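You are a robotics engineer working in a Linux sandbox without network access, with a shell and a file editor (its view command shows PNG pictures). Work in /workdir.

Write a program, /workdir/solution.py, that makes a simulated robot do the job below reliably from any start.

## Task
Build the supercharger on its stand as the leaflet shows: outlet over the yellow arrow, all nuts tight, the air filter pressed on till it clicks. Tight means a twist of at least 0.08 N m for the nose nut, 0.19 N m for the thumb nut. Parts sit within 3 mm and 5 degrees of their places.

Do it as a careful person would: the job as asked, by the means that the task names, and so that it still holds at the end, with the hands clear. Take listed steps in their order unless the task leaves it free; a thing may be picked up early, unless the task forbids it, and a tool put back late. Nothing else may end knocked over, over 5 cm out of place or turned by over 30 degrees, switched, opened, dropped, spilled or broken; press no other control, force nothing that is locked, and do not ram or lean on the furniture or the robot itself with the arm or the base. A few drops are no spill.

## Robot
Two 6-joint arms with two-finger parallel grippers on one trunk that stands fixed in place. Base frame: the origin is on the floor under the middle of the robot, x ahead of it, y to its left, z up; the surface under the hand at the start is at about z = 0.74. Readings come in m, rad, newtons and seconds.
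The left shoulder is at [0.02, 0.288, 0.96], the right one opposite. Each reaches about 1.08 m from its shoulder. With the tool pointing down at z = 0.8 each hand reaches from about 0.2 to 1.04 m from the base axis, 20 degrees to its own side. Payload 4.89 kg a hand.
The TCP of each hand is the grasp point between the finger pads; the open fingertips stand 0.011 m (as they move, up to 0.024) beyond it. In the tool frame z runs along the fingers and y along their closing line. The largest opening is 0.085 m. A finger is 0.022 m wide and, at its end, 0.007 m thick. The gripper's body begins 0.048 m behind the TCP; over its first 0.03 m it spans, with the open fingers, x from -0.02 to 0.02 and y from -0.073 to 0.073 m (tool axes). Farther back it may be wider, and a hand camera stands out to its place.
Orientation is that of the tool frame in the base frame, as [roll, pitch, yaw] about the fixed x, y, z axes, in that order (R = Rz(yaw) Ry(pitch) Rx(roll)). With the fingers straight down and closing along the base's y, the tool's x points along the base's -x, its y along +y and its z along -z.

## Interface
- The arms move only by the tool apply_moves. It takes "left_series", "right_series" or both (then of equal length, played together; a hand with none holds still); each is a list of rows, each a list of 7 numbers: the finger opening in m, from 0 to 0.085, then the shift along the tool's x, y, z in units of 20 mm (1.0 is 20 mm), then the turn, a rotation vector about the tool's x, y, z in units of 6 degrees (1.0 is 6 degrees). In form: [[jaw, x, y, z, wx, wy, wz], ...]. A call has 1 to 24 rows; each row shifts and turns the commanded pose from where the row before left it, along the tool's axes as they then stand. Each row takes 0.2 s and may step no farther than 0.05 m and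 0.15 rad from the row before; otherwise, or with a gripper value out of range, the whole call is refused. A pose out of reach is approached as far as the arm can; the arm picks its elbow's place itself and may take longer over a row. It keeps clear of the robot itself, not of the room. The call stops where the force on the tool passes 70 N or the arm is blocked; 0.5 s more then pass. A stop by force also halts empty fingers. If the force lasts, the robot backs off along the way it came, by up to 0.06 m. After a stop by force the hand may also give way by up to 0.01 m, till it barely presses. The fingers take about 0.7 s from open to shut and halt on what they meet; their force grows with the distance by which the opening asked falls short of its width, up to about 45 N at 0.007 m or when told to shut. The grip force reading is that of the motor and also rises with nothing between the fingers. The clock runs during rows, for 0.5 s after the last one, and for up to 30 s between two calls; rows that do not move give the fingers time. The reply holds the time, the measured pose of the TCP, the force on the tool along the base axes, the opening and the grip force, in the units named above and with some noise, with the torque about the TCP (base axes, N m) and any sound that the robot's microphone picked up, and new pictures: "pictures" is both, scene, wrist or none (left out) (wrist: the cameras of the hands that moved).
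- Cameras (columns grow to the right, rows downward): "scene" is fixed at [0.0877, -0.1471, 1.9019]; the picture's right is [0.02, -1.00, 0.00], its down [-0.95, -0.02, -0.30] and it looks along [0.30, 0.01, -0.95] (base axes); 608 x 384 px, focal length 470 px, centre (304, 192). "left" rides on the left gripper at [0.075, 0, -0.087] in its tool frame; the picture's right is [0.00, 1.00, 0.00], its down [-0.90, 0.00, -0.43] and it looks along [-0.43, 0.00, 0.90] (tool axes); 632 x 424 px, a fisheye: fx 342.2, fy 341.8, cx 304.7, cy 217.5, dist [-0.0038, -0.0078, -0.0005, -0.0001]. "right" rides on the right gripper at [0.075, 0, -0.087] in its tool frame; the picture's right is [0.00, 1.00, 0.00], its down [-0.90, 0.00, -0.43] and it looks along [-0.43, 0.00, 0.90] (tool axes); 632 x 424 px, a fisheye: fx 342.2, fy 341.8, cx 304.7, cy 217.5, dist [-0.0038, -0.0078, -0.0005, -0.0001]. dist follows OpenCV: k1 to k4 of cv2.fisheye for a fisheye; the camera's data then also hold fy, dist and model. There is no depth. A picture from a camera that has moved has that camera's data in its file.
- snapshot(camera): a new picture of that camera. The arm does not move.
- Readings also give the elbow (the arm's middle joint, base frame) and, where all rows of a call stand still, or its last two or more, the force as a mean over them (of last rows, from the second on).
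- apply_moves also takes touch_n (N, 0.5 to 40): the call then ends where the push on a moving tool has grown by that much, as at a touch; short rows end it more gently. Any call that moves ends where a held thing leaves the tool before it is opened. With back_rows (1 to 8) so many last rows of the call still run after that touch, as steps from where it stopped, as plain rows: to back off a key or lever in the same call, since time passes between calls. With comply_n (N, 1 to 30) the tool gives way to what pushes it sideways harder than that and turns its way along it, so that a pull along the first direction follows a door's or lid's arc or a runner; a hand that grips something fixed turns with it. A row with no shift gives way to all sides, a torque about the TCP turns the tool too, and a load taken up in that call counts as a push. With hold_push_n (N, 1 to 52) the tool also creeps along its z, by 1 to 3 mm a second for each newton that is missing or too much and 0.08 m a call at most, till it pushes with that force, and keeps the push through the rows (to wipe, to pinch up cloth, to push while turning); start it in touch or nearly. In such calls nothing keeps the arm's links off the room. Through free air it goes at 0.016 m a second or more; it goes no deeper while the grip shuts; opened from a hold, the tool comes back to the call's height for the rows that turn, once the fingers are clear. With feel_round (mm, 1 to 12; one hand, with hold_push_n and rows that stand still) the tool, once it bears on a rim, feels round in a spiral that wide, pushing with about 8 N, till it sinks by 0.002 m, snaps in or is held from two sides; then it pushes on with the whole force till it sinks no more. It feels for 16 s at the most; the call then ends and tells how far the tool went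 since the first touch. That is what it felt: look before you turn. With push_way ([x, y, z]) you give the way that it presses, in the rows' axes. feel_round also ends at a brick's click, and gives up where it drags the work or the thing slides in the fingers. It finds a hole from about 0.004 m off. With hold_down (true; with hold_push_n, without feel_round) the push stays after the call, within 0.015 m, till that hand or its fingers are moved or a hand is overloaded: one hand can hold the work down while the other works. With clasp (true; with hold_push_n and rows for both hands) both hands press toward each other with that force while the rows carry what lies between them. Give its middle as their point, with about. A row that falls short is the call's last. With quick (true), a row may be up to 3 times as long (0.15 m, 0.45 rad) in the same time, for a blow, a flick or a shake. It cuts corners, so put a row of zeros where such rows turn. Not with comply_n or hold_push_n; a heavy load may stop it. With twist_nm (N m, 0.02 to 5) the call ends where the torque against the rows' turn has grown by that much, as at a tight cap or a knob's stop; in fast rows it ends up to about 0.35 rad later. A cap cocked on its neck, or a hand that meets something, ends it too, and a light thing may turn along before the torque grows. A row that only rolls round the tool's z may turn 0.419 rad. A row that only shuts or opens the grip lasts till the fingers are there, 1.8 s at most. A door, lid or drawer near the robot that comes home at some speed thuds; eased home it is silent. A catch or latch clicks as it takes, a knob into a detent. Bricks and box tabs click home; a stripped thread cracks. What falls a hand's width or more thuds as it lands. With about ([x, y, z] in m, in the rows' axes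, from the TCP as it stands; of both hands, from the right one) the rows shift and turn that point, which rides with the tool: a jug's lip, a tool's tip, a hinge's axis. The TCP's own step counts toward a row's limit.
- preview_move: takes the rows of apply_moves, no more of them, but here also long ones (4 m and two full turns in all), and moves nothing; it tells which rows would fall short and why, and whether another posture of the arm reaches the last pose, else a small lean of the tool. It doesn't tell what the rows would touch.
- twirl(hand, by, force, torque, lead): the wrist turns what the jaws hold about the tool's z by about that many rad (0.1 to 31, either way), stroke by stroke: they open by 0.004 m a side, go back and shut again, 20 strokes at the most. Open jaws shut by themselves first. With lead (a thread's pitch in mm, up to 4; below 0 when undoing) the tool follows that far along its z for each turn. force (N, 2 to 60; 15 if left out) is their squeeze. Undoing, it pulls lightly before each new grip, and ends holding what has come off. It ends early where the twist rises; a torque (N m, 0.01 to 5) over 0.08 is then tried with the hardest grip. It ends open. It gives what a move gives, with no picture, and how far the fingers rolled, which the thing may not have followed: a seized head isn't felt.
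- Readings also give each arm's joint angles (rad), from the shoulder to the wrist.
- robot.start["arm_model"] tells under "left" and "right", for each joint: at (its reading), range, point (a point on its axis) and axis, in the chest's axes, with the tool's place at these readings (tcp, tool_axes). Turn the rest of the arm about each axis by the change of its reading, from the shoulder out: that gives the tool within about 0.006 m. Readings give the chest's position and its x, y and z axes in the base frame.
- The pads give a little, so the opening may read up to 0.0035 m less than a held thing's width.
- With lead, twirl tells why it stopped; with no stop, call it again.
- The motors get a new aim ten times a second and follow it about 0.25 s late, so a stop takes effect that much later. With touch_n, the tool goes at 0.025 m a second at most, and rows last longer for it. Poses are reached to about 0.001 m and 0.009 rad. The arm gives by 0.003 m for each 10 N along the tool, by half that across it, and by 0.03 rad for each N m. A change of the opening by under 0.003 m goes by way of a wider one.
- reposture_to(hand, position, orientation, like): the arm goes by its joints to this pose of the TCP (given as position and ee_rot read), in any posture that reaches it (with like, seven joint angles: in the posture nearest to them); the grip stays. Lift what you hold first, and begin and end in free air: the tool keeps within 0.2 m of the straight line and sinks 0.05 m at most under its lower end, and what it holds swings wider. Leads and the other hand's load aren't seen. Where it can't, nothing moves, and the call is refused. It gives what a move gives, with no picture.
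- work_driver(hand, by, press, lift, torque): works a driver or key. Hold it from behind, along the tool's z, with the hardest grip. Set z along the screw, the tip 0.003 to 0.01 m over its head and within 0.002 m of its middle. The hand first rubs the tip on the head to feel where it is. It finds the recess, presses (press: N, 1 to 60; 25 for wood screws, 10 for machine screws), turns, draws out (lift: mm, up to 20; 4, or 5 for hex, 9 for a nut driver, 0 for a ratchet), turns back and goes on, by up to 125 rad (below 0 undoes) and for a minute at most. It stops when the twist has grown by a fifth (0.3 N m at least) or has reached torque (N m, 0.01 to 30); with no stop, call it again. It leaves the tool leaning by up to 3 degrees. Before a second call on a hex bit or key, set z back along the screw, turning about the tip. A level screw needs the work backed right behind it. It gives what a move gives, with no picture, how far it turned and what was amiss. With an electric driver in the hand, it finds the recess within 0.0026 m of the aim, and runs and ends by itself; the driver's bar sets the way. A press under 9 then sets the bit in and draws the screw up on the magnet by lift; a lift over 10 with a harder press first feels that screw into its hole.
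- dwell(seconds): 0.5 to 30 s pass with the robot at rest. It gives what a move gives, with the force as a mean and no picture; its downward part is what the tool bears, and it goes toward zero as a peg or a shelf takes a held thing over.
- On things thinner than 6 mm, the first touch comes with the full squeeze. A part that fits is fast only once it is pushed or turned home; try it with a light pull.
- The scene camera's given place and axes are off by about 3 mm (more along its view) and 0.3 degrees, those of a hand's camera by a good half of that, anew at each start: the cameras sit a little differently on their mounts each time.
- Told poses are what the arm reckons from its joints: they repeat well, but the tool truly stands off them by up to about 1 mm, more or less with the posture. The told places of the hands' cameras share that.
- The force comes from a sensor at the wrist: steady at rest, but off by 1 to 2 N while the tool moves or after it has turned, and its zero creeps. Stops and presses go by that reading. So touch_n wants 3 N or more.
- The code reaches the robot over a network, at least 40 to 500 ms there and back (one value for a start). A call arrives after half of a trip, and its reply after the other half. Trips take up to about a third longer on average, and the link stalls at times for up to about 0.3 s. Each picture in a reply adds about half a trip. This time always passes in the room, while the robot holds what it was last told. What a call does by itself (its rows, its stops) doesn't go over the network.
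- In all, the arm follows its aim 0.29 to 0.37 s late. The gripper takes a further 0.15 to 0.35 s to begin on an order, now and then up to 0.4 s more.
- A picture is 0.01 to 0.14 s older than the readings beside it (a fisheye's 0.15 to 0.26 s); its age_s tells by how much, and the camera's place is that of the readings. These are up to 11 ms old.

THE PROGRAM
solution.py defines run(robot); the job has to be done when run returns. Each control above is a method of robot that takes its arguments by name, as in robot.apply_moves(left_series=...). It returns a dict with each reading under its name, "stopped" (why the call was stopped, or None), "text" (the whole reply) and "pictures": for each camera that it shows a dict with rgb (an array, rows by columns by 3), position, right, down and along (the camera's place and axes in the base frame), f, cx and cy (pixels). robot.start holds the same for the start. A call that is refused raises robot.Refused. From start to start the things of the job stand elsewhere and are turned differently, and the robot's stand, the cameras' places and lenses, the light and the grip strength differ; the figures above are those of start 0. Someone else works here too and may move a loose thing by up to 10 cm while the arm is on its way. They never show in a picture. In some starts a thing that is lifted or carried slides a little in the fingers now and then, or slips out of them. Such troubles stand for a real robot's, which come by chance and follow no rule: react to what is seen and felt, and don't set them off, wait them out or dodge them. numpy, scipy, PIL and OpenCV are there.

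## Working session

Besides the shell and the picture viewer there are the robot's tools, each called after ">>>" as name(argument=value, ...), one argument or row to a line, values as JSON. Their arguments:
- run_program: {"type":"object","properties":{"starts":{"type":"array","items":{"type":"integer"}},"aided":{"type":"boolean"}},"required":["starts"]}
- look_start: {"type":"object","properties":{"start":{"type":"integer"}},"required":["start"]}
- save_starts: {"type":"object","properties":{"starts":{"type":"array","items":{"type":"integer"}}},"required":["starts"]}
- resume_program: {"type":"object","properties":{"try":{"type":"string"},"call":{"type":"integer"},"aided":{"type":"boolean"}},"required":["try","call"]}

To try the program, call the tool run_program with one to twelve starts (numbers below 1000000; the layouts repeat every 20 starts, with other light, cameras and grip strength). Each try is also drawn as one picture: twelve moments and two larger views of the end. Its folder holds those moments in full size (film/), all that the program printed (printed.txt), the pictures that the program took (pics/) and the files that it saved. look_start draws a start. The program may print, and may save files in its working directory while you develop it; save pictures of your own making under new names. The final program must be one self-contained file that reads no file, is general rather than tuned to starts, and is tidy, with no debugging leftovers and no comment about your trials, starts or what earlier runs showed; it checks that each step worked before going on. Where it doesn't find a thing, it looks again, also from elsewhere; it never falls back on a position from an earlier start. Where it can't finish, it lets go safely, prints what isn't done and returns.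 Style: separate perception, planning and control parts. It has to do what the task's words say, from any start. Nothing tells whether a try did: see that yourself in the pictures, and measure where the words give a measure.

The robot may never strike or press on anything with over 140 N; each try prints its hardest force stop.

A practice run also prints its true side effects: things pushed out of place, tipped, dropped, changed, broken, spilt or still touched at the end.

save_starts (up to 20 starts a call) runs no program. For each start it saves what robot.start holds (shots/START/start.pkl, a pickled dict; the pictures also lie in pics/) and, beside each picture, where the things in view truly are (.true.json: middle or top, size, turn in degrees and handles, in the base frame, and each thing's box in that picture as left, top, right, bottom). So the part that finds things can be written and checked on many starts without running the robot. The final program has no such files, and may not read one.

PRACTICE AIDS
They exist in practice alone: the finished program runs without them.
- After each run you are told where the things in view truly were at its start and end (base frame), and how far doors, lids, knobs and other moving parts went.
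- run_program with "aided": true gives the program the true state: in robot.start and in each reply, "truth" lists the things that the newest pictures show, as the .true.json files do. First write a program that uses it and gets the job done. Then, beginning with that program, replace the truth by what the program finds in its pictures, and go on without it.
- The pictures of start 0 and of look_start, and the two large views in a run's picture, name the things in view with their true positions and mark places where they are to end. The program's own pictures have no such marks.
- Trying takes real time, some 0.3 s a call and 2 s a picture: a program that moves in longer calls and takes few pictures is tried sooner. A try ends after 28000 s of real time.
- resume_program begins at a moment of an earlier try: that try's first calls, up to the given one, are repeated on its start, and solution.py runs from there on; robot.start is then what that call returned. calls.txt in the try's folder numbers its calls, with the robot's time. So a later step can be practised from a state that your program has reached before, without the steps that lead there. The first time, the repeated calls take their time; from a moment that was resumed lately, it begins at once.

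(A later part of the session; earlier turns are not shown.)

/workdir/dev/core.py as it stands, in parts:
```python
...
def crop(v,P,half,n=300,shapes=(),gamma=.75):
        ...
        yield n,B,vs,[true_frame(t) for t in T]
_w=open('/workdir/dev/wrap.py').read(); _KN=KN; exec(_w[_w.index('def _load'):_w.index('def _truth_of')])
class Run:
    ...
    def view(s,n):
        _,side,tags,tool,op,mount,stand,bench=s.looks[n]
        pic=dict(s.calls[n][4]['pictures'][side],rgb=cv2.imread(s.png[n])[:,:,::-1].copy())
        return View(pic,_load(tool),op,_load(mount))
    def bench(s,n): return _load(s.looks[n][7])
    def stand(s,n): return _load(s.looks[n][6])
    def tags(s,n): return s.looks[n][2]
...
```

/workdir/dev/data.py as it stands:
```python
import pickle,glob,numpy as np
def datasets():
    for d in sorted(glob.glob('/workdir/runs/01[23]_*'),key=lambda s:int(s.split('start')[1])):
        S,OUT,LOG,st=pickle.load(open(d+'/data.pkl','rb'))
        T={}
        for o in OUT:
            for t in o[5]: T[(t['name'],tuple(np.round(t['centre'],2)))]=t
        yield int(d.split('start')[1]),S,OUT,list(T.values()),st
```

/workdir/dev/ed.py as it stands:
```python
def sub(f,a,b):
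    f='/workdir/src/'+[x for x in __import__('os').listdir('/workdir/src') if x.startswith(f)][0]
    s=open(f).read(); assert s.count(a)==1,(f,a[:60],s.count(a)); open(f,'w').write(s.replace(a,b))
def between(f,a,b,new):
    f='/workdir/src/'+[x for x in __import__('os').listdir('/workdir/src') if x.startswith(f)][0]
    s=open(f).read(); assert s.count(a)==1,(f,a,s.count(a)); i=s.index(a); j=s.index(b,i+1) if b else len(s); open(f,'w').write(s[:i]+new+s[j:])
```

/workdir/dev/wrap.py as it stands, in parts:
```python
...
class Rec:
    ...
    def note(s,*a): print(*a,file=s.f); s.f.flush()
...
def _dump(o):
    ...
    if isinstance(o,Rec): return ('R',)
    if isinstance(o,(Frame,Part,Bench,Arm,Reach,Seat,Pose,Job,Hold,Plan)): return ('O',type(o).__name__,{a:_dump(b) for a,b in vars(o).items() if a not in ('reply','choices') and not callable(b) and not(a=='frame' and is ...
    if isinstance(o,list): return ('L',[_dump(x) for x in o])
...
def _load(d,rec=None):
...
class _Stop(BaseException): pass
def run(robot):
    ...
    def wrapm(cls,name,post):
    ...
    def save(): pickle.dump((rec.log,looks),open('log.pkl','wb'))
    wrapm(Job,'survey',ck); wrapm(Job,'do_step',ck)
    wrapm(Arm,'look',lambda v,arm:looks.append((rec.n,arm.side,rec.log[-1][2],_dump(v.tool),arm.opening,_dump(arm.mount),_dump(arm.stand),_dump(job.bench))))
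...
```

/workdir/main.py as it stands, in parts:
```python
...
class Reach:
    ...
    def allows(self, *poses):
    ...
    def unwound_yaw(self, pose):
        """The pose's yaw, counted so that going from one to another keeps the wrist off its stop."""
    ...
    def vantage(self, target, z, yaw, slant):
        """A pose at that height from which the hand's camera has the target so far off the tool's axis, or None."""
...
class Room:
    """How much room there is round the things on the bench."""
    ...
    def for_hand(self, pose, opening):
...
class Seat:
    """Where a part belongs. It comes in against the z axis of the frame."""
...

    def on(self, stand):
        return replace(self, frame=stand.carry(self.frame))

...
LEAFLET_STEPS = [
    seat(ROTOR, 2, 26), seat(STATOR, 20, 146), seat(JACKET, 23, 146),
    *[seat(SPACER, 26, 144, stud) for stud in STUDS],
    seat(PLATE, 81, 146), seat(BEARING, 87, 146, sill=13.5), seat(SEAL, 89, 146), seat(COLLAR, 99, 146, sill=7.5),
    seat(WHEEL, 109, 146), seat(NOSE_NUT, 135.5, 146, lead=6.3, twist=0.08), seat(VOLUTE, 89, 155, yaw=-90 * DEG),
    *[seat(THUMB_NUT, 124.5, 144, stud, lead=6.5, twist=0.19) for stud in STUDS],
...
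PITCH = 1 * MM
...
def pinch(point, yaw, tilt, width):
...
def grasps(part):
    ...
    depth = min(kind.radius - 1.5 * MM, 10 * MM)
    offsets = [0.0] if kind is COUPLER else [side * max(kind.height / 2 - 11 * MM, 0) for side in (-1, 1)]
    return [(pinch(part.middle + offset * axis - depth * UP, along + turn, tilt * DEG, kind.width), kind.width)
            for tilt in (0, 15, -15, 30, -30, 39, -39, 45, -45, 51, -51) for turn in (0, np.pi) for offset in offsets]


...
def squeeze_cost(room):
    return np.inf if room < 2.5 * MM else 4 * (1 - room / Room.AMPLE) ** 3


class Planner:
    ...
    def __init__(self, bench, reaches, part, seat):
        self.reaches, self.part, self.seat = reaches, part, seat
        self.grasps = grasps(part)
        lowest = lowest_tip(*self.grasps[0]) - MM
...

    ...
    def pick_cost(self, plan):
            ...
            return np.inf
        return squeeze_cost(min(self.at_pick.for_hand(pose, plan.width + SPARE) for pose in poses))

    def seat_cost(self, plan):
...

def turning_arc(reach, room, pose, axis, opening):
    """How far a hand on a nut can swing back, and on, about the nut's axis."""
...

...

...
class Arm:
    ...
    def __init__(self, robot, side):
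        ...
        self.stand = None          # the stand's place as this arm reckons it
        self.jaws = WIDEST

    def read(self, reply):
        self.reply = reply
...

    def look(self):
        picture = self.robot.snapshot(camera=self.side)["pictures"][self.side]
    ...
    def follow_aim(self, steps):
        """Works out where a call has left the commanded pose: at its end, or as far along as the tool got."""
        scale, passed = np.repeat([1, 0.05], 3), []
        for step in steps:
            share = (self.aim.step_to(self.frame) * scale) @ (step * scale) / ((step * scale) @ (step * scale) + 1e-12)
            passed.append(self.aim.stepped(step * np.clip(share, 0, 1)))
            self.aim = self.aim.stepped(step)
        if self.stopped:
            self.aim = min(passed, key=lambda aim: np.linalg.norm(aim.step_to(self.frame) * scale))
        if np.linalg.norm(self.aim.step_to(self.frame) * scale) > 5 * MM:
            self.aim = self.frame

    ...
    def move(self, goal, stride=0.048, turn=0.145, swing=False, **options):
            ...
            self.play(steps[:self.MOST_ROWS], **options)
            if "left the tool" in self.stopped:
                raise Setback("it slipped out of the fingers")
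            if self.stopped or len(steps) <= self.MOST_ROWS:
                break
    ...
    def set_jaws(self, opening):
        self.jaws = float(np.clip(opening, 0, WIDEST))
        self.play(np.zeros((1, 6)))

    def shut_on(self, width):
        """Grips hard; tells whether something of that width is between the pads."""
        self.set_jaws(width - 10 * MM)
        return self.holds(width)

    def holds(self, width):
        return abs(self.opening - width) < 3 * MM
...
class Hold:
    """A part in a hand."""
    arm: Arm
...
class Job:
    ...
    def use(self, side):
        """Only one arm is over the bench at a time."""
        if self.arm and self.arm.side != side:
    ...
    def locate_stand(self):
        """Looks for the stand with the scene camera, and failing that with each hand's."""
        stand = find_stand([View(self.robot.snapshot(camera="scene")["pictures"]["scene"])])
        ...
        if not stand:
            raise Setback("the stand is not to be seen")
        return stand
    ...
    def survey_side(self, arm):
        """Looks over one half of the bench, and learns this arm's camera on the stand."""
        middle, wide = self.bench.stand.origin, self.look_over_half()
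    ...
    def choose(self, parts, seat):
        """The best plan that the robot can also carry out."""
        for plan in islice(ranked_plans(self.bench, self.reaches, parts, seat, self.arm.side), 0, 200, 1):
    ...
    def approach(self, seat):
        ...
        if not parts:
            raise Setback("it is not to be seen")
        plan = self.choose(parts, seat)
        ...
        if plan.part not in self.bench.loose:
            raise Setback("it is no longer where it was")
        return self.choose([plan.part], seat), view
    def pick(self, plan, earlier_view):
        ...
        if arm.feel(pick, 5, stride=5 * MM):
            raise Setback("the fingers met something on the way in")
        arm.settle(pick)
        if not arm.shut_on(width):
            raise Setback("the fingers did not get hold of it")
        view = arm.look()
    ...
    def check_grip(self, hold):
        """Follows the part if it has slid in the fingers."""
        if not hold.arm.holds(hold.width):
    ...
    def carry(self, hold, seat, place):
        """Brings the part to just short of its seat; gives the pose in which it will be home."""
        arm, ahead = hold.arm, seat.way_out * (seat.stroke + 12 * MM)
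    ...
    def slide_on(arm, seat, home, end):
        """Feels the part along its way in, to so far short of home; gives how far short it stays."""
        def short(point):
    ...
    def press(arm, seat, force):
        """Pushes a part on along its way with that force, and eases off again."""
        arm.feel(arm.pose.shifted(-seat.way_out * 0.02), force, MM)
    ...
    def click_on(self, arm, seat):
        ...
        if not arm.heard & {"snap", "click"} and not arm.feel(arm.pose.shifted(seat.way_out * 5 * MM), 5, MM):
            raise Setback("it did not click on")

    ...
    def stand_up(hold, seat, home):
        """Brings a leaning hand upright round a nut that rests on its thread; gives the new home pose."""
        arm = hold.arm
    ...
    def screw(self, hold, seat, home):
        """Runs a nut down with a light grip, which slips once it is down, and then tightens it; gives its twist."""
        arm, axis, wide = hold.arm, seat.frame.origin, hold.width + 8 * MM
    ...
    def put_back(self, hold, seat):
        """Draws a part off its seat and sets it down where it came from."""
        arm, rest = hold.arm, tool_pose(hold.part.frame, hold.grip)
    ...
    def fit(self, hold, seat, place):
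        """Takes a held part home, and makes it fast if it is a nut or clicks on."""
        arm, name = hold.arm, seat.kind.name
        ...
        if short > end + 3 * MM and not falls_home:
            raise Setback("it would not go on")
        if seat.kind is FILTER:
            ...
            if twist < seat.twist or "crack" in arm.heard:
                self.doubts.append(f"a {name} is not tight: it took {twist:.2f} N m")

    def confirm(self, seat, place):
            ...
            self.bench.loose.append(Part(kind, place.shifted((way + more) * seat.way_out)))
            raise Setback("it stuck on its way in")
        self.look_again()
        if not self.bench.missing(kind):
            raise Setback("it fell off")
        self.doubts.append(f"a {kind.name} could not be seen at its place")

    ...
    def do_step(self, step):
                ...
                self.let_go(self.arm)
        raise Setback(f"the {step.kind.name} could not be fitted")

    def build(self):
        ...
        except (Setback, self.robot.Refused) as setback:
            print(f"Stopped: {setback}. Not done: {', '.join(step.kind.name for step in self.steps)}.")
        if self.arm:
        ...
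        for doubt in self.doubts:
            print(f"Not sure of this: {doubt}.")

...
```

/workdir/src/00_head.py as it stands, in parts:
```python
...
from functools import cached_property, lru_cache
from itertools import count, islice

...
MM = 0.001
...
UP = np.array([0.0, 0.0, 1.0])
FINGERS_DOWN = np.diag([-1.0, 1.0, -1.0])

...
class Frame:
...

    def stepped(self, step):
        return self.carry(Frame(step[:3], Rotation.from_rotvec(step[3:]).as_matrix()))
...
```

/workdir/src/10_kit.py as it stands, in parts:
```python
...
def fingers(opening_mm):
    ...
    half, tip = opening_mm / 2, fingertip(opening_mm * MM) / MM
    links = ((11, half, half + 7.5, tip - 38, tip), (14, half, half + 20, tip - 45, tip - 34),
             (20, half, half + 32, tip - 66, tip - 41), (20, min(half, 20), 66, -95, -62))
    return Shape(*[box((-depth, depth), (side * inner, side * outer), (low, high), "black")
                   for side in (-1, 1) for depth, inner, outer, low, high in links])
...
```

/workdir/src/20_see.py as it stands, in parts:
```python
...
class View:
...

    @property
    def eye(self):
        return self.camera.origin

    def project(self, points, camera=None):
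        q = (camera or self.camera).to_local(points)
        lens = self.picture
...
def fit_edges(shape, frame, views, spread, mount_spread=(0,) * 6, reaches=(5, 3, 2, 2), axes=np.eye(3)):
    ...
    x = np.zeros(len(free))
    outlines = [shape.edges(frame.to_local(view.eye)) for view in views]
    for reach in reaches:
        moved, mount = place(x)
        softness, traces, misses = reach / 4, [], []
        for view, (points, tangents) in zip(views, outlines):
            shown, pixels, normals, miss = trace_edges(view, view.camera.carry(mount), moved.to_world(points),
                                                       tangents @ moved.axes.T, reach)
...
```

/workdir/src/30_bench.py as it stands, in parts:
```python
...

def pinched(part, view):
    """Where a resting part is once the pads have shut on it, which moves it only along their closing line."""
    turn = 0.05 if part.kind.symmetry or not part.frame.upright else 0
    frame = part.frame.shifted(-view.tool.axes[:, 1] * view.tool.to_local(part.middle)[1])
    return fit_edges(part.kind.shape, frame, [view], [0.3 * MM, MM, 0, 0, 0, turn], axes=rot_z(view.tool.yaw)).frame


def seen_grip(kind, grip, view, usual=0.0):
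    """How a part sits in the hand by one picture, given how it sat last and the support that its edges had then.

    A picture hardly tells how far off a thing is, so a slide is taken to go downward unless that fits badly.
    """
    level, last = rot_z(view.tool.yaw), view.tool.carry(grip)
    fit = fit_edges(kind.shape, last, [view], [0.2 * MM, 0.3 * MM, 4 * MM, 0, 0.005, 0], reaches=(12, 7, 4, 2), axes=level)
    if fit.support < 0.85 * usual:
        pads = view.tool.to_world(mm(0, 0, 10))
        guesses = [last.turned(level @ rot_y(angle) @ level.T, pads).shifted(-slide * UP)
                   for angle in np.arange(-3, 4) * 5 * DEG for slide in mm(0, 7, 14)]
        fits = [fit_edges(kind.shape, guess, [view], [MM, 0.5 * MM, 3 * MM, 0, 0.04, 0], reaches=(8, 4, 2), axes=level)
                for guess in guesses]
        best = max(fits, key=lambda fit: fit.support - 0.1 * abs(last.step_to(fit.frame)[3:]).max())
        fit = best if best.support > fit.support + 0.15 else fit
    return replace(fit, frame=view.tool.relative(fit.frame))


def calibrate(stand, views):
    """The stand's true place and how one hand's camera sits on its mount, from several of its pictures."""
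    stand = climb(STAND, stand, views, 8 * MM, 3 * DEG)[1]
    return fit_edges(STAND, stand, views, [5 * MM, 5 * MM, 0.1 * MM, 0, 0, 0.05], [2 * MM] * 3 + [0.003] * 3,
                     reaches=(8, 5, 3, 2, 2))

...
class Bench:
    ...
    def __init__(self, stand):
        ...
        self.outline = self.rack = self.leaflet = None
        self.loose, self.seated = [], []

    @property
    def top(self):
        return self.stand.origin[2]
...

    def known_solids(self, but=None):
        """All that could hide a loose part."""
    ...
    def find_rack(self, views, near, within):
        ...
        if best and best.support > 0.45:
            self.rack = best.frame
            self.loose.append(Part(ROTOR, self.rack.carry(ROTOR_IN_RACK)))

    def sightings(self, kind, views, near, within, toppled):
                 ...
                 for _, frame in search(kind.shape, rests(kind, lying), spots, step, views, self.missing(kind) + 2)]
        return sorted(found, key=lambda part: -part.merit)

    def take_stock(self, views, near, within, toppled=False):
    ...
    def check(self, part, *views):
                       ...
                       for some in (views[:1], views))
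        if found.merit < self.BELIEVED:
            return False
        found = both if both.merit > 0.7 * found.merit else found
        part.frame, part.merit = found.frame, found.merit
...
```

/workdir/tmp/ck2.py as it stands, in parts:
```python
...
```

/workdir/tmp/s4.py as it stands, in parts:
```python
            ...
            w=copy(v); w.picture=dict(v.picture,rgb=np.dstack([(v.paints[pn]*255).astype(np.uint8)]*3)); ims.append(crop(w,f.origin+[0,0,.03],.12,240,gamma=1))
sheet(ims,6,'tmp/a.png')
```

```bash
cd /workdir; cp -r src tmp/src_022; python3 - <<'E'
exec(open('dev/ed.py').read())
# kit
between('10','''    links = ((11, half''','''    return Shape(*[box((-depth''','''    links = [(11, half, half + 7.5, tip - 38, tip), (14, half, half + 20, tip - 45, tip - 34),
             (20, half, half + 32, tip - 66, tip - 41), (20, min(half, 20), 66, -95, -62),
             (14, half, (half + 32 + 66) / 2, -62, tip - 60)]
''')
# perception
sub('20','''    outlines = [shape.edges(frame.to_local(view.eye)) for view in views]
''','''    outlines = [(view, *shape.edges(frame.to_local(view.eye))) for view in views]
''')
sub('20','''        softness, traces, misses = reach / 4, [], []
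        for view, (points, tangents) in zip(views, outlines):
''','''        softness, traces, misses = reach / 4, [], [[]]
        for view, points, tangents in (outline for outline in outlines if len(outline[1])):
''')
between('30','def pinched(part, view):','def calibrate(','''def pinched(part, view):
    """Where a resting part is once the pads have shut on it, which should move it only along their closing line."""
    shape, level = part.kind.shape, rot_z(view.tool.yaw)
    turn = 0.05 if part.kind.symmetry or not part.frame.upright else 0
    frame = part.frame.shifted(-view.tool.axes[:, 1] * view.tool.to_local(part.middle)[1])
    fit = fit_edges(shape, frame, [view], [0.3 * MM, MM, 0, 0, 0, turn], axes=level)
    others = [fit_edges(shape, frame.shifted(off * level[:, 0]), [view], [2 * MM, MM, 0, 0, 0, turn], axes=level)
              for off in mm(-10, -5, 0, 5, 10)] if fit.support < 0.75 else []
    return max([replace(fit, support=fit.support + 0.2)] + others, key=lambda fit: fit.support).frame


def seen_grip(kind, grip, view, usual=0.0):
    """How a part sits in the hand by one picture, given how it sat last and the support that its edges had then.

    A picture hardly tells how far off a thing is, so a slide is taken to go downward unless that fits badly.
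    """
    level, last = rot_z(view.tool.yaw), view.tool.carry(grip)
    fit = fit_edges(kind.shape, last, [view], [0.2 * MM, 0.3 * MM, 2 * MM, 0, 0.005, 0], reaches=(4, 3, 2), axes=level)
    if fit.support < 0.88 * usual:
        pads = view.tool.to_world(mm(0, 0, 10))
        guesses = [last.turned(level @ rot_y(angle) @ level.T, pads).shifted(-slide * UP)
                   for angle in np.arange(-3, 4) * 5 * DEG for slide in mm(0, 5, 10, 16)]
        fits = [fit_edges(kind.shape, guess, [view], [0.5 * MM, 0.5 * MM, 3 * MM, 0, 0.04, 0], reaches=(7, 4, 2), axes=level)
                for guess in guesses]
        best = max(fits, key=lambda fit: fit.support - 0.3 * abs(last.step_to(fit.frame)[3:]).max())
        fit = best if best.support > fit.support + 0.1 else fit
    return replace(fit, frame=view.tool.relative(fit.frame))


''')
sub('30','''        self.loose, self.seated = [], []
''','''        self.loose, self.seated = [], []
        self.refuted = []      # sightings that a closer look did not bear out
        self.balked = []       # poses in which a pick came to nothing
''')
sub('30','''    def known_solids(self''','''    def on_stand(self, part):
        return abs(self.stand.to_local(part.middle)[:2]).max() < STAND.solids[0].bounds[1, 0] + part.kind.radius

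    def known_solids(self''')
sub('30','''            self.rack = best.frame
            self.loose.append(Part(ROTOR, self.rack.carry(ROTOR_IN_RACK)))
''','''            rotor = Part(ROTOR, best.frame.carry(ROTOR_IN_RACK))
            self.rack = best.frame
            self.loose += [rotor] if measure(rotor, views, (2,)).merit > self.BELIEVED else []
''')
sub('30','''        return sorted(found, key=lambda part: -part.merit)
''','''        return sorted(found, key=lambda part: (
            any(other.kind is kind and gap(other.middle, part.middle) < 0.01 for other in self.refuted), -part.merit))
''')
sub('30','''        if found.merit < self.BELIEVED:
            return False
''','''        if found.merit < 0.75 * self.BELIEVED:
            self.refuted.append(part)
            return False
''')
# planning
sub('40','''    offsets = [0.0] if kind is COUPLER else [side * max(kind.height / 2 - 11 * MM, 0) for side in (-1, 1)]
''','''    offsets = {side * max(kind.hold + 3 * MM - kind.height / 2, 0) for side in (1, -1)[:1 + kind.reversible]}
''')
sub('40','room < 2.5 * MM','room < 4 * MM')
sub('40','''        self.reaches, self.part, self.seat = reaches, part, seat
''','''        self.reaches, self.part, self.seat, self.balked = reaches, part, seat, bench.balked
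''')
sub('40','''        return squeeze_cost(min(self.at_pick.for_hand(pose, plan.width + SPARE) for pose in poses))
''','''        return (squeeze_cost(min(self.at_pick.for_hand(pose, plan.width + SPARE) for pose in poses))
                + 2 * sum(plan.pick.frame.distance_to(pose.frame) < 0.025 for pose in self.balked))
''')
sub('00','''    def stepped(self, step):''','''    def distance_to(self, other):
        return float(np.linalg.norm(self.step_to(other) * LEVERS))

    def stepped(self, step):''')
sub('00','''FINGERS_DOWN = ''','''LEVERS = np.repeat([1, 0.05], 3)        # a turn counts as the shift that it makes 5 cm out
FINGERS_DOWN = ''')
sub('40','''def turning_arc(''','''def free_spot(bench, reaches):
    """A place on the bench near the stand, in easy reach and with room all round."""
    spots = bench.spots(0.02, bench.stand.origin, 0.35)
    inside = np.all([bench.outline.find_simplex((spots + 0.1 * heading(a))[:, :2]) >= 0 for a in QUARTERS], axis=0)
    room = Room(bench).tree.query(spots + 0.02 * UP)[0]
    merit = np.minimum(room, 0.08) - 0.1 * np.linalg.norm(spots - bench.stand.origin, axis=1) - ~inside
    for spot in spots[np.argsort(-merit)]:
        if any(reach.allows(*[Pose(spot + z * UP, reach.bearing(spot)) for z in (0.06, 0.25)]) for reach in reaches.values()):
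            return spot
    return spots[merit.argmax()]


def turning_arc(''')
# control
sub('50','''        scale, passed = np.repeat([1, 0.05], 3), []
        for step in steps:
            share = (self.aim.step_to(self.frame) * scale) @ (step * scale) / ((step * scale) @ (step * scale) + 1e-12)
''','''        passed = []
        for step in steps:
            share = self.aim.step_to(self.frame) @ (step * LEVERS ** 2) / (step @ (step * LEVERS ** 2) + 1e-12)
''')
sub('50','''            self.aim = min(passed, key=lambda aim: np.linalg.norm(aim.step_to(self.frame) * scale))
        if np.linalg.norm(self.aim.step_to(self.frame) * scale) > 5 * MM:
''','''            self.aim = min(passed, key=self.frame.distance_to)
        if self.frame.distance_to(self.aim) > 5 * MM:
''')
sub('50','''        self.jaws = WIDEST

''','''        self.jaws = WIDEST         # the commanded opening
        self.carried = None        # width of what it should be carrying

''')
sub('50','''            if "left the tool" in self.stopped:
                raise Setback("it slipped out of the fingers")
''','''            if self.carried and not self.holds(self.carried):
                self.carried = None
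                raise Setback("it slipped in the fingers")
''')
sub('50','''        self.jaws = float(np.clip(opening, 0, WIDEST))
''','''        self.jaws, self.carried = float(np.clip(opening, 0, WIDEST)), None
''')
sub('50','''        self.set_jaws(width - 10 * MM)
        return self.holds(width)
''','''        self.set_jaws(width - 10 * MM)
        self.carried = width if self.holds(width) else None
        return bool(self.carried)
''')
sub('50','''    def look(self):''','''    @property
    def empty(self):
        return self.opening < self.jaws + 2.5 * MM

    def look(self):''')
E
grep -n "" src/60_job.py | sed -n 1,5p >/dev/null; cat > src/60_job.py <<'E'


# ======================================================================
# The job
# ======================================================================

@dataclass
class Hold:
    """A part in a hand."""
    arm: Arm
    part: Part
    width: float
    grip: Frame        # the part in the tool's frame
    seen: Fit          # the same, as the hand's camera last saw it

    @property
    def load(self):
        return self.grip.to_world(self.part.kind.shape.shell(5 * MM)[0])

    @property
    def frame(self):
        return self.arm.frame.carry(self.grip)


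class Job:
    TRIES = 7
    LOOKOUT_Z = 1.06

    def __init__(self, robot):
        self.robot = robot
        self.arms = {side: Arm(robot, side) for side in ("right", "left")}
        self.reaches = {side: arm.reach for side, arm in self.arms.items()}
        self.arm = self.bench = None
        self.steps = list(LEAFLET_STEPS)
        self.lookout_yaws = cycle([0.0, 50 * DEG, -50 * DEG])
        self.doubts = []

    # ----- getting about

    def park(self, arm):
        rest = Pose(np.array([0.40, np.copysign(0.50, arm.reach.base[1]), 1.12]), 0.0)
        if self.bench:
            arm.travel(rest, Room(self.bench))
        else:
            arm.move(arm.pose.at(max(arm.pose.p[2], self.LOOKOUT_Z)))
            arm.go(rest, swing=True)

    def use(self, side):
        """Only one arm is over the bench at a time."""
        if self.arm and self.arm.side != side:
            self.park(self.arm)
        self.arm = self.arms[side]
        return self.arm

    def look_at(self, target, z, yaw=None, slant=13 * DEG):
        """A list with a picture of the target, or an empty one if there is no place to look from."""
        room = Room(self.bench)
        for rise in (0, 0.03, 0.06, 0.09):
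            pose = self.arm.reach.vantage(target, z + rise, yaw, slant)
            if pose and room.for_hand(pose, WIDEST) > 15 * MM:
                self.arm.jaws = WIDEST
                self.arm.travel(pose, room)
                return [self.arm.look()]
        return []

    # ----- taking stock

    def locate_stand(self):
        """Looks for the stand with the scene camera, and failing that with each hand's."""
        stand = find_stand([View(self.robot.snapshot(camera="scene")["pictures"]["scene"])])
        for arm in self.arms.values():
            if not stand:
                arm.go(Pose(np.array([0.55, arm.reach.base[1] / 3, 1.15]), 0.0, 15 * DEG), swing=True)
                stand = find_stand([arm.look()])
                self.park(arm)
        if not stand:
            raise Setback("the stand is not to be seen")
        return stand

    def look_over_half(self, yaw=0.0):
        outward = np.sign(self.arm.reach.base[1])
        return [view for ahead, aside in ((0.15, 0.30), (-0.13, 0.26))
                for view in self.look_at(self.bench.stand.origin + (ahead, outward * aside, 0), self.LOOKOUT_Z, yaw)]

    def survey_side(self, arm):
        """Looks over one half of the bench, and learns this arm's camera on the stand."""
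        middle, wide = self.bench.stand.origin, self.look_over_half()
        bearing = arm.reach.bearing(middle)
        close = self.look_at(middle, self.LOOKOUT_Z, bearing + wrap(45 * DEG - bearing, 90 * DEG))
        for roll in (0, -2.1, 2.1):
            arm.travel(Pose(middle + 0.19 * UP, bearing + roll), Room(self.bench))
            close.append(arm.look())
        fit = calibrate(self.bench.stand, close)
        arm.mount, arm.stand, self.bench.stand = fit.mount, fit.frame, fit.frame
        return [view.remounted(arm.mount) for view in wide + close]

    def survey(self):
        for arm in self.arms.values():
            self.park(arm)
        self.bench = Bench(self.locate_stand())
        views = [view for side in self.arms for view in self.survey_side(self.use(side))]
        wide = [view for view in views if view.tool.origin[2] > self.LOOKOUT_Z - 0.02]
        self.bench.find_outline(wide)
        self.bench.find_leaflet(wide)
        self.bench.take_stock(views, self.bench.stand.origin, 0.56)

    def look_for(self, kind):
        """Looks for a lost part: round the hand first, then all over the bench, from new angles each time."""
        bench, yaw = self.bench, next(self.lookout_yaws)
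        near = at_height(self.arm.frame.origin, bench.top)
        views = [view for turn in (-1, 1)
                 for view in self.look_at(near, bench.top + 0.24, self.arm.reach.bearing(near) + yaw + turn)]
        bench.take_stock(views, near, 0.2, toppled=True)
        if bench.missing(kind):
            for side in sorted(self.arms, key=lambda side: side != self.arm.side):
                self.use(side)
                views += self.look_over_half(yaw) + self.look_at(bench.stand.origin, self.LOOKOUT_Z, yaw, 30 * DEG)
            bench.take_stock(views, bench.stand.origin, 0.65, toppled=True)

    # ----- picking

    def choose(self, parts, seat):
        """The best plan that the robot can also carry out."""
        for plan in islice(ranked_plans(self.bench, self.reaches, parts, seat, self.arm.side), 200):
            before, home = hover(plan.part, plan.pick, plan.width), plan.home
            over = home.shifted(seat.way_out * (seat.stroke + 0.02))
            z = max(before.p[2], over.p[2])
            if self.use(plan.side).can_reach([before.at(z), plan.pick, plan.pick.at(z), over.at(z), home]):
                return plan
        raise Setback("there is no way to take it to its place")

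    def candidates(self, seat):
        """The parts that could go to a seat; one that is stuck on it comes first."""
        if self.bench.missing(seat.kind):
            self.look_for(seat.kind)
        parts = [part for part in self.bench.loose if part.kind is seat.kind]
        if not parts:
            raise Setback("it is not to be seen")
        return [part for part in parts if gap(part.middle, seat.frame.origin) < 5 * MM] or parts

    def approach(self, parts, seat):
        """Has a close look at the handiest of the parts, and plans its move."""
        plan = self.choose(parts, seat)
        views = self.look_at(plan.part.middle, max(self.bench.top + 0.19, plan.pick.p[2] + 0.08), plan.pick.yaw)
        for view in views:
            self.bench.review(view, plan.part)
        if plan.part not in self.bench.loose:
            self.bench.balked.append(plan.pick)
            raise Setback("it is no longer where it was")
        return self.choose([plan.part], seat), views

    def pick(self, plan, earlier_views):
        arm, part, width = self.arm, plan.part, plan.width
        planned = part.frame
        self.bench.balked.append(plan.pick)
        arm.jaws = min(width + SPARE, WIDEST)
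        arm.travel(hover(part, plan.pick, width), Room(self.bench))
        if not self.bench.check(part, arm.look(), *earlier_views):
            raise Setback("it is no longer where it was")
        pick = Pose.nearest(part.frame.carry(planned.relative(plan.pick.frame)))
        arm.settle(hover(part, pick, width))
        if not arm.feel(pick, 5, stride=5 * MM):
            arm.settle(pick)
        elif np.linalg.norm(arm.frame.origin - pick.p) > 3 * MM:
            raise Setback("the fingers met something on the way in")
        if not arm.shut_on(width):
            raise Setback("the fingers did not get hold of it")
        view = arm.look()
        grip = view.tool.relative(pinched(part, view))
        self.bench.loose.remove(part)
        self.bench.balked.pop()
        arm.heard.clear()
        return Hold(arm, part, width, grip, seen_grip(part.kind, grip, view))

    @staticmethod
    def check_grip(hold):
        """Follows the part if it has slid in the fingers."""
        now = seen_grip(hold.part.kind, hold.seen.frame, hold.arm.look(), hold.seen.support)
        if hold.seen.frame.distance_to(now.frame) > 1.5 * MM:
            hold.grip, hold.seen = now.frame.carry(hold.seen.frame.relative(hold.grip)), now

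    # ----- fitting

    def carry(self, hold, seat, place):
        """Brings the part to just short of its seat; gives the pose in which it will be home."""
        arm, ahead = hold.arm, seat.way_out * (seat.stroke + 20 * MM)
        arm.move(arm.pose.shifted(0.03 * UP), stride=0.012)
        arm.travel(tool_pose(place, hold.grip).shifted(ahead), Room(self.bench), hold.load)
        self.check_grip(hold)
        home = tool_pose(place, hold.grip)
        arm.settle(home.shifted(seat.way_out * (seat.stroke + 5 * MM)))
        return home

    @staticmethod
    def slide_on(arm, seat, home, end):
        """Feels the part along its way in, to so far short of home; gives how far short it stays."""
        def short(point):
            return float((point - home.p) @ seat.way_out)

        start, searches = arm.pose, 0
        for _ in range(16):
            before, aimed = short(arm.frame.origin), short(arm.pose.p)
            way, stride = next(((way, stride) for way, stride in ((seat.stroke - 16 * MM, 2 * MM), (end + 5 * MM, 5 * MM))
                                if end < way < min(before, aimed) - 2 * MM), (end, 2 * MM))
            beyond = 3 * MM * (way <= seat.lead)
            touched = arm.feel(start.shifted(seat.way_out * (way - beyond - short(start.p))), 8, stride)
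            now = short(arm.frame.origin)
            if now < end + 2 * MM and (touched or way == end):
                break
            if (touched or way == end) and before - now < MM:
                if searches == 2 or searches and now < end + 5 * MM:
                    break
                arm.feel_round(-seat.way_out)
                searches += 1
            start = arm.give_way(seat.way_out) if touched else arm.pose
        return short(arm.frame.origin)

    @staticmethod
    def press(arm, seat, force):
        """Pushes a part on along its way with that force, and eases off again."""
        arm.feel(arm.pose.shifted(-seat.way_out * 0.02), force, MM)
        arm.move(arm.pose.shifted(arm.force @ seat.way_out * 0.15 * MM * seat.way_out))

    def click_on(self, arm, seat):
        for force in (15, 25, 35):
            if not arm.heard & {"snap", "click"}:
                self.press(arm, seat, force)
        if not arm.heard & {"snap", "click"} and not arm.feel(arm.pose.shifted(seat.way_out * 5 * MM), 5, MM):
            raise Setback("it did not click on")

    @staticmethod
    def stand_up(hold, seat, home):
        """Brings a leaning hand upright round a nut that rests on its thread; gives the new home pose."""
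        arm = hold.arm
        upright = pinch(seat.frame.origin + seat.kind.hold * UP, home.yaw, 0.0, hold.width)
        if abs(home.tilt) < 3 * DEG or not arm.reach.allows(upright, upright.shifted(0.04 * UP)):
            return home
        arm.set_jaws(hold.width + 8 * MM)
        arm.go(upright.shifted(seat.lead * UP))
        return upright

    def screw(self, hold, seat, home):
        """Runs a nut down with a light grip, which slips once it is down, and then tightens it; gives its twist."""
        arm, axis, wide = hold.arm, seat.frame.origin, hold.width + 8 * MM
        back, on = turning_arc(arm.reach, room_at(self.bench, seat, None), arm.pose, axis, wide)
        swung, due, twist = 0.0, 2 * np.pi * (seat.lead / PITCH + 0.3), 0.0
        for _ in range(60):
            if due > 0:
                arm.set_jaws(hold.width - 3 * MM)
                sink = np.clip(arm.pose.p[2] - home.p[2], 0, (swung - on) / (2 * np.pi) * PITCH)
                turned = arm.stroke(on - swung, axis, sink)
                swung, due = swung + turned, due + turned
                arm.set_jaws(wide)
                swung += arm.stroke((back if due > 0 else min(back, on + 3)) - swung, axis)
                continue
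            yaw = arm.reach.unwound_yaw(arm.pose)
            twist = max(twist, arm.tighten(axis, hold.width, seat.twist + 0.09))
            swung += arm.reach.unwound_yaw(arm.pose) - yaw
            if twist > seat.twist + 0.04 or "crack" in arm.heard:
                break
            due = 2.0
        return twist

    def fit(self, hold, seat, place):
        """Takes a held part home, and makes it fast if it is a nut or clicks on."""
        arm, name = hold.arm, seat.kind.name
        home = self.carry(hold, seat, place)
        end = max(shortfall(seat, home, hold.width), seat.lead)
        short = self.slide_on(arm, seat, home, end)
        if short > end + 3 * MM and not (seat.by_weight and short < seat.stroke - 8 * MM):
            raise Setback("it would not go on")
        if seat.kind is FILTER:
            self.click_on(arm, seat)
        elif seat.kind is COUPLER:
            self.press(arm, seat, 15)
        elif seat.lead:
            twist = self.screw(hold, seat, self.stand_up(hold, seat, home))
            if twist < seat.twist or "crack" in arm.heard:
                self.doubts.append(f"a {name} is not tight: it took {twist:.2f} N m")

    def let_go(self, kind):
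        """Opens the fingers as wide as they came in, and draws them back."""
        arm = self.arm
        arm.set_jaws(max(arm.jaws, kind.width + SPARE, 0 if arm.empty else arm.opening + 8 * MM))
        arm.move(arm.pose.shifted(-arm.aim.axes[:, 2] * 0.03), stride=0.02)

    def put_back(self, hold, seat):
        """Draws a part off its seat and sets it down where it came from."""
        arm, rest = hold.arm, tool_pose(hold.part.frame, hold.grip)
        if gap(arm.frame.origin, rest.p) > 0.01:
            off = seat.stroke + 0.015 - (hold.frame.origin - seat.frame.origin) @ seat.way_out
            if off > 0 and np.hypot(*seat.frame.to_local(hold.frame.origin)[:2]) < 0.015:
                arm.feel(arm.pose.shifted(seat.way_out * off), 25, 5 * MM)
            arm.travel(rest.shifted(0.05 * UP), Room(self.bench), hold.load)
        arm.feel(rest.shifted(-2 * MM * UP), 5, 4 * MM)
        self.bench.loose.append(hold.part)

    def height_on_seat(self, seat, place):
        """How far from home a part sits on its seat, by eye and from other sides too if need be; None if not there."""
        kind, middle, yaw = seat.kind, Part(seat.kind, place).middle, self.arm.pose.yaw
        views = [self.arm.look()]
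        for turn in (100 * DEG, -100 * DEG, None):
            support, off = self.bench.seating(kind, place, seat.way_out, views)
            if support > 0.6 and off < 4 * MM:
                return 0.0
            views += self.look_at(middle, middle[2] + 0.08, yaw + turn, 32 * DEG) if turn else []
        higher, more, way = max((*self.bench.seating(kind, place.shifted(way * seat.way_out), seat.way_out, views), way)
                                for way in np.arange(3 * MM, seat.stroke + 8 * MM, 5 * MM))
        return way + more if higher > 0.65 and (higher > support + 0.15 or off > 4 * MM) else None

    def confirm(self, seat, place, fitted):
        """Makes sure that a part that was fitted, or else was dropped over its seat, is home."""
        kind, height = seat.kind, self.height_on_seat(seat, place)
        if height is None:
            self.look_for(kind)
            if not fitted or not self.bench.missing(kind):
                raise Setback("it fell off")
        elif height < 4 * MM and (fitted or seat.by_weight):
            return
        elif not (fitted and seat.lead):
            self.bench.loose.append(Part(kind, place.shifted(height * seat.way_out)))
            raise Setback("it stuck on its way in")
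        self.doubts.append(f"a {kind.name} could not be seen at its place")

    def transfer(self, parts, step):
        """Takes one of the parts to a seat that is given from the stand; gives that part at its new place."""
        plan, views = self.approach(parts, step.on(self.bench.stand))
        arm, fitted = self.arm, True
        seat, place = step.on(arm.stand), arm.stand.carry(self.bench.stand.relative(plan.place))
        hold = self.pick(plan, views)
        try:
            self.fit(hold, seat, place)
        except Setback:
            if not arm.empty:
                self.put_back(hold, seat)
                raise
            if gap(hold.frame.origin, place.origin) > 0.05:
                raise
            fitted = False
        self.let_go(seat.kind)
        self.confirm(seat, place, fitted)
        return Part(seat.kind, plan.place)

    def recover(self, kind, setback):
        print(f"{kind.name}: {setback}")
        self.let_go(kind)

    def clear_stand(self):
        """Sets aside the parts that stand on the stand's own plate, where they would soon be boxed in."""
        bench = self.bench
        for _ in range(self.TRIES):
            kinds = [part.kind for part in bench.loose if bench.on_stand(part)]
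            if not kinds:
                return
            aside = Seat(kinds[0], bench.stand.relative(Frame(free_spot(bench, self.reaches))), 0.0)
            try:
                moved = self.transfer([part for part in bench.loose if part.kind is kinds[0] and bench.on_stand(part)], aside)
                bench.loose.append(moved)
            except (Setback, self.robot.Refused) as setback:
                self.recover(kinds[0], setback)
                if bench.missing(kinds[0]):
                    self.look_for(kinds[0])

    def do_step(self, step):
        for _ in range(self.TRIES):
            try:
                return self.bench.seated.append(self.transfer(self.candidates(step.on(self.bench.stand)), step))
            except (Setback, self.robot.Refused) as setback:
                self.recover(step.kind, setback)
        raise Setback(f"the {step.kind.name} could not be fitted")

    def build(self):
        try:
            if not self.bench:
                self.survey()
            self.clear_stand()
            while self.steps:
                self.do_step(self.steps[0])
                self.steps.pop(0)
        except (Setback, self.robot.Refused) as setback:
            print(f"Stopped: {setback}. Not done: {', '.join(step.kind.name for step in self.steps)}.")
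        if self.arm:
            self.park(self.arm)
        for doubt in self.doubts:
            print(f"Not sure of this: {doubt}.")


def run(robot):
    Job(robot).build()
E
python3 - <<'E'
exec(open('/workdir/dev/ed.py').read())
sub('00','from itertools import count, islice','from itertools import count, cycle, islice')
sub('40','''    def on(self, stand):''','''    @property
    def by_weight(self):
        """Whether the part goes home and stays there by its own weight."""
        return self.frame.upright and not self.lead and self.kind is not FILTER

    def on(self, stand):''')
s=open('/workdir/dev/wrap.py').read()
s=s.replace("a not in ('reply','choices')","a not in ('reply','choices','lookout_yaws')")
s=s.replace("    wrapm(Job,'survey',ck);","    wrapm(Job,'survey',ck); wrapm(Job,'clear_stand',lambda *a:rec.note('== cleared call %d'%rec.n));")
open('/workdir/dev/wrap.py','w').write(s)
s=open('/workdir/dev/core.py').read()
s=s.replace("    def bench(s,n): return _load(s.looks[n][7])","    def bench(s,n):\n        B=_load(s.looks[n][7]); B.__dict__.setdefault('refuted',[]); B.__dict__.setdefault('balked',[]); return B")
open('/workdir/dev/core.py','w').write(s)
E
./mk.sh 'dict()'; python3 tmp/gr.py 022 | head -8
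```

```text
1792 main.py
022_start0 154 spacer [-0.92 -0.2   2.54] [ 0.8  1.4 -0. ] 1.00 1.00
022_start12 160 spacer [-4.05 -0.18 10.09] [0.02 5.51 0.03] 1.00 1.00
022_start15 187 spacer [-1.08 -0.33 -1.13] [-0.   -0.01  0.  ] 0.64 0.95
022_start6 457 volute [-1.28  0.1  -0.01] [1.02 1.02 0.01] 0.77 0.80
rotor     11 free xy [0.22 0.02] [0.26 0.22] sup min [0.79 0.87 0.86] dz -0.43 sd 0.22
stator    10 free xy [ 0.11 -0.26] [0.42 0.24] sup min [0.54 0.69 0.69] dz -0.14 sd 0.22
cooling j 10 free xy [ 0.2  -0.05] [0.38 0.39] sup min [0.76 0.87 0.86] dz 0.03 sd 0.27
spacer    32 free xy [ 0.49 -0.  ] [0.3  0.52] sup min [0.55 0.61 0.79] dz 0.44 sd 1.79
```

```bash
cd /workdir; cat > tmp/q.py <<'E'
exec(open("dev/core.py").read())
ims=[]
for d,m in (('022_start0',154),('022_start12',160),('022_start15',187)):
    R=Run(d); ns=sorted(R.grips); n=ns[ns.index(m)-1]; k,g0,_=R.grips[n]; v,w=R.view(n),R.view(m)
    p=Part(k,v.tool.carry(g0)); a=seen_grip(k,v.tool.relative(pinched(p,v)),v); b=seen_grip(k,a.frame,w,0)
    print(d,a.support,b.support,a.frame.step_to(b.frame)*1e3)
    for vv,g in ((v,a.frame),(w,a.frame),(w,b.frame)): ims.append(crop(vv,vv.tool.carry(a.frame).to_world(UP*.033),.03,330,[(k.shape,vv.tool.carry(g))]))
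cv2.imwrite('tmp/a.png',np.vstack([np.hstack(ims[i:i+3]) for i in range(0,len(ims),3)]))
E
rm -f tmp/a.png; python3 tmp/q.py
```

```text
022_start0 1.0 0.8333333333333334 [-0.07 -0.25 -0.22  1.64  2.86 -0.  ]
022_start12 1.0 0.8 [ 0.04 -0.13 -0.35  0.01  4.51  0.03]
022_start15 0.6976744186046512 0.8571428571428571 [-0.09 -0.31  1.33 -0.   -0.33  0.  ]
```

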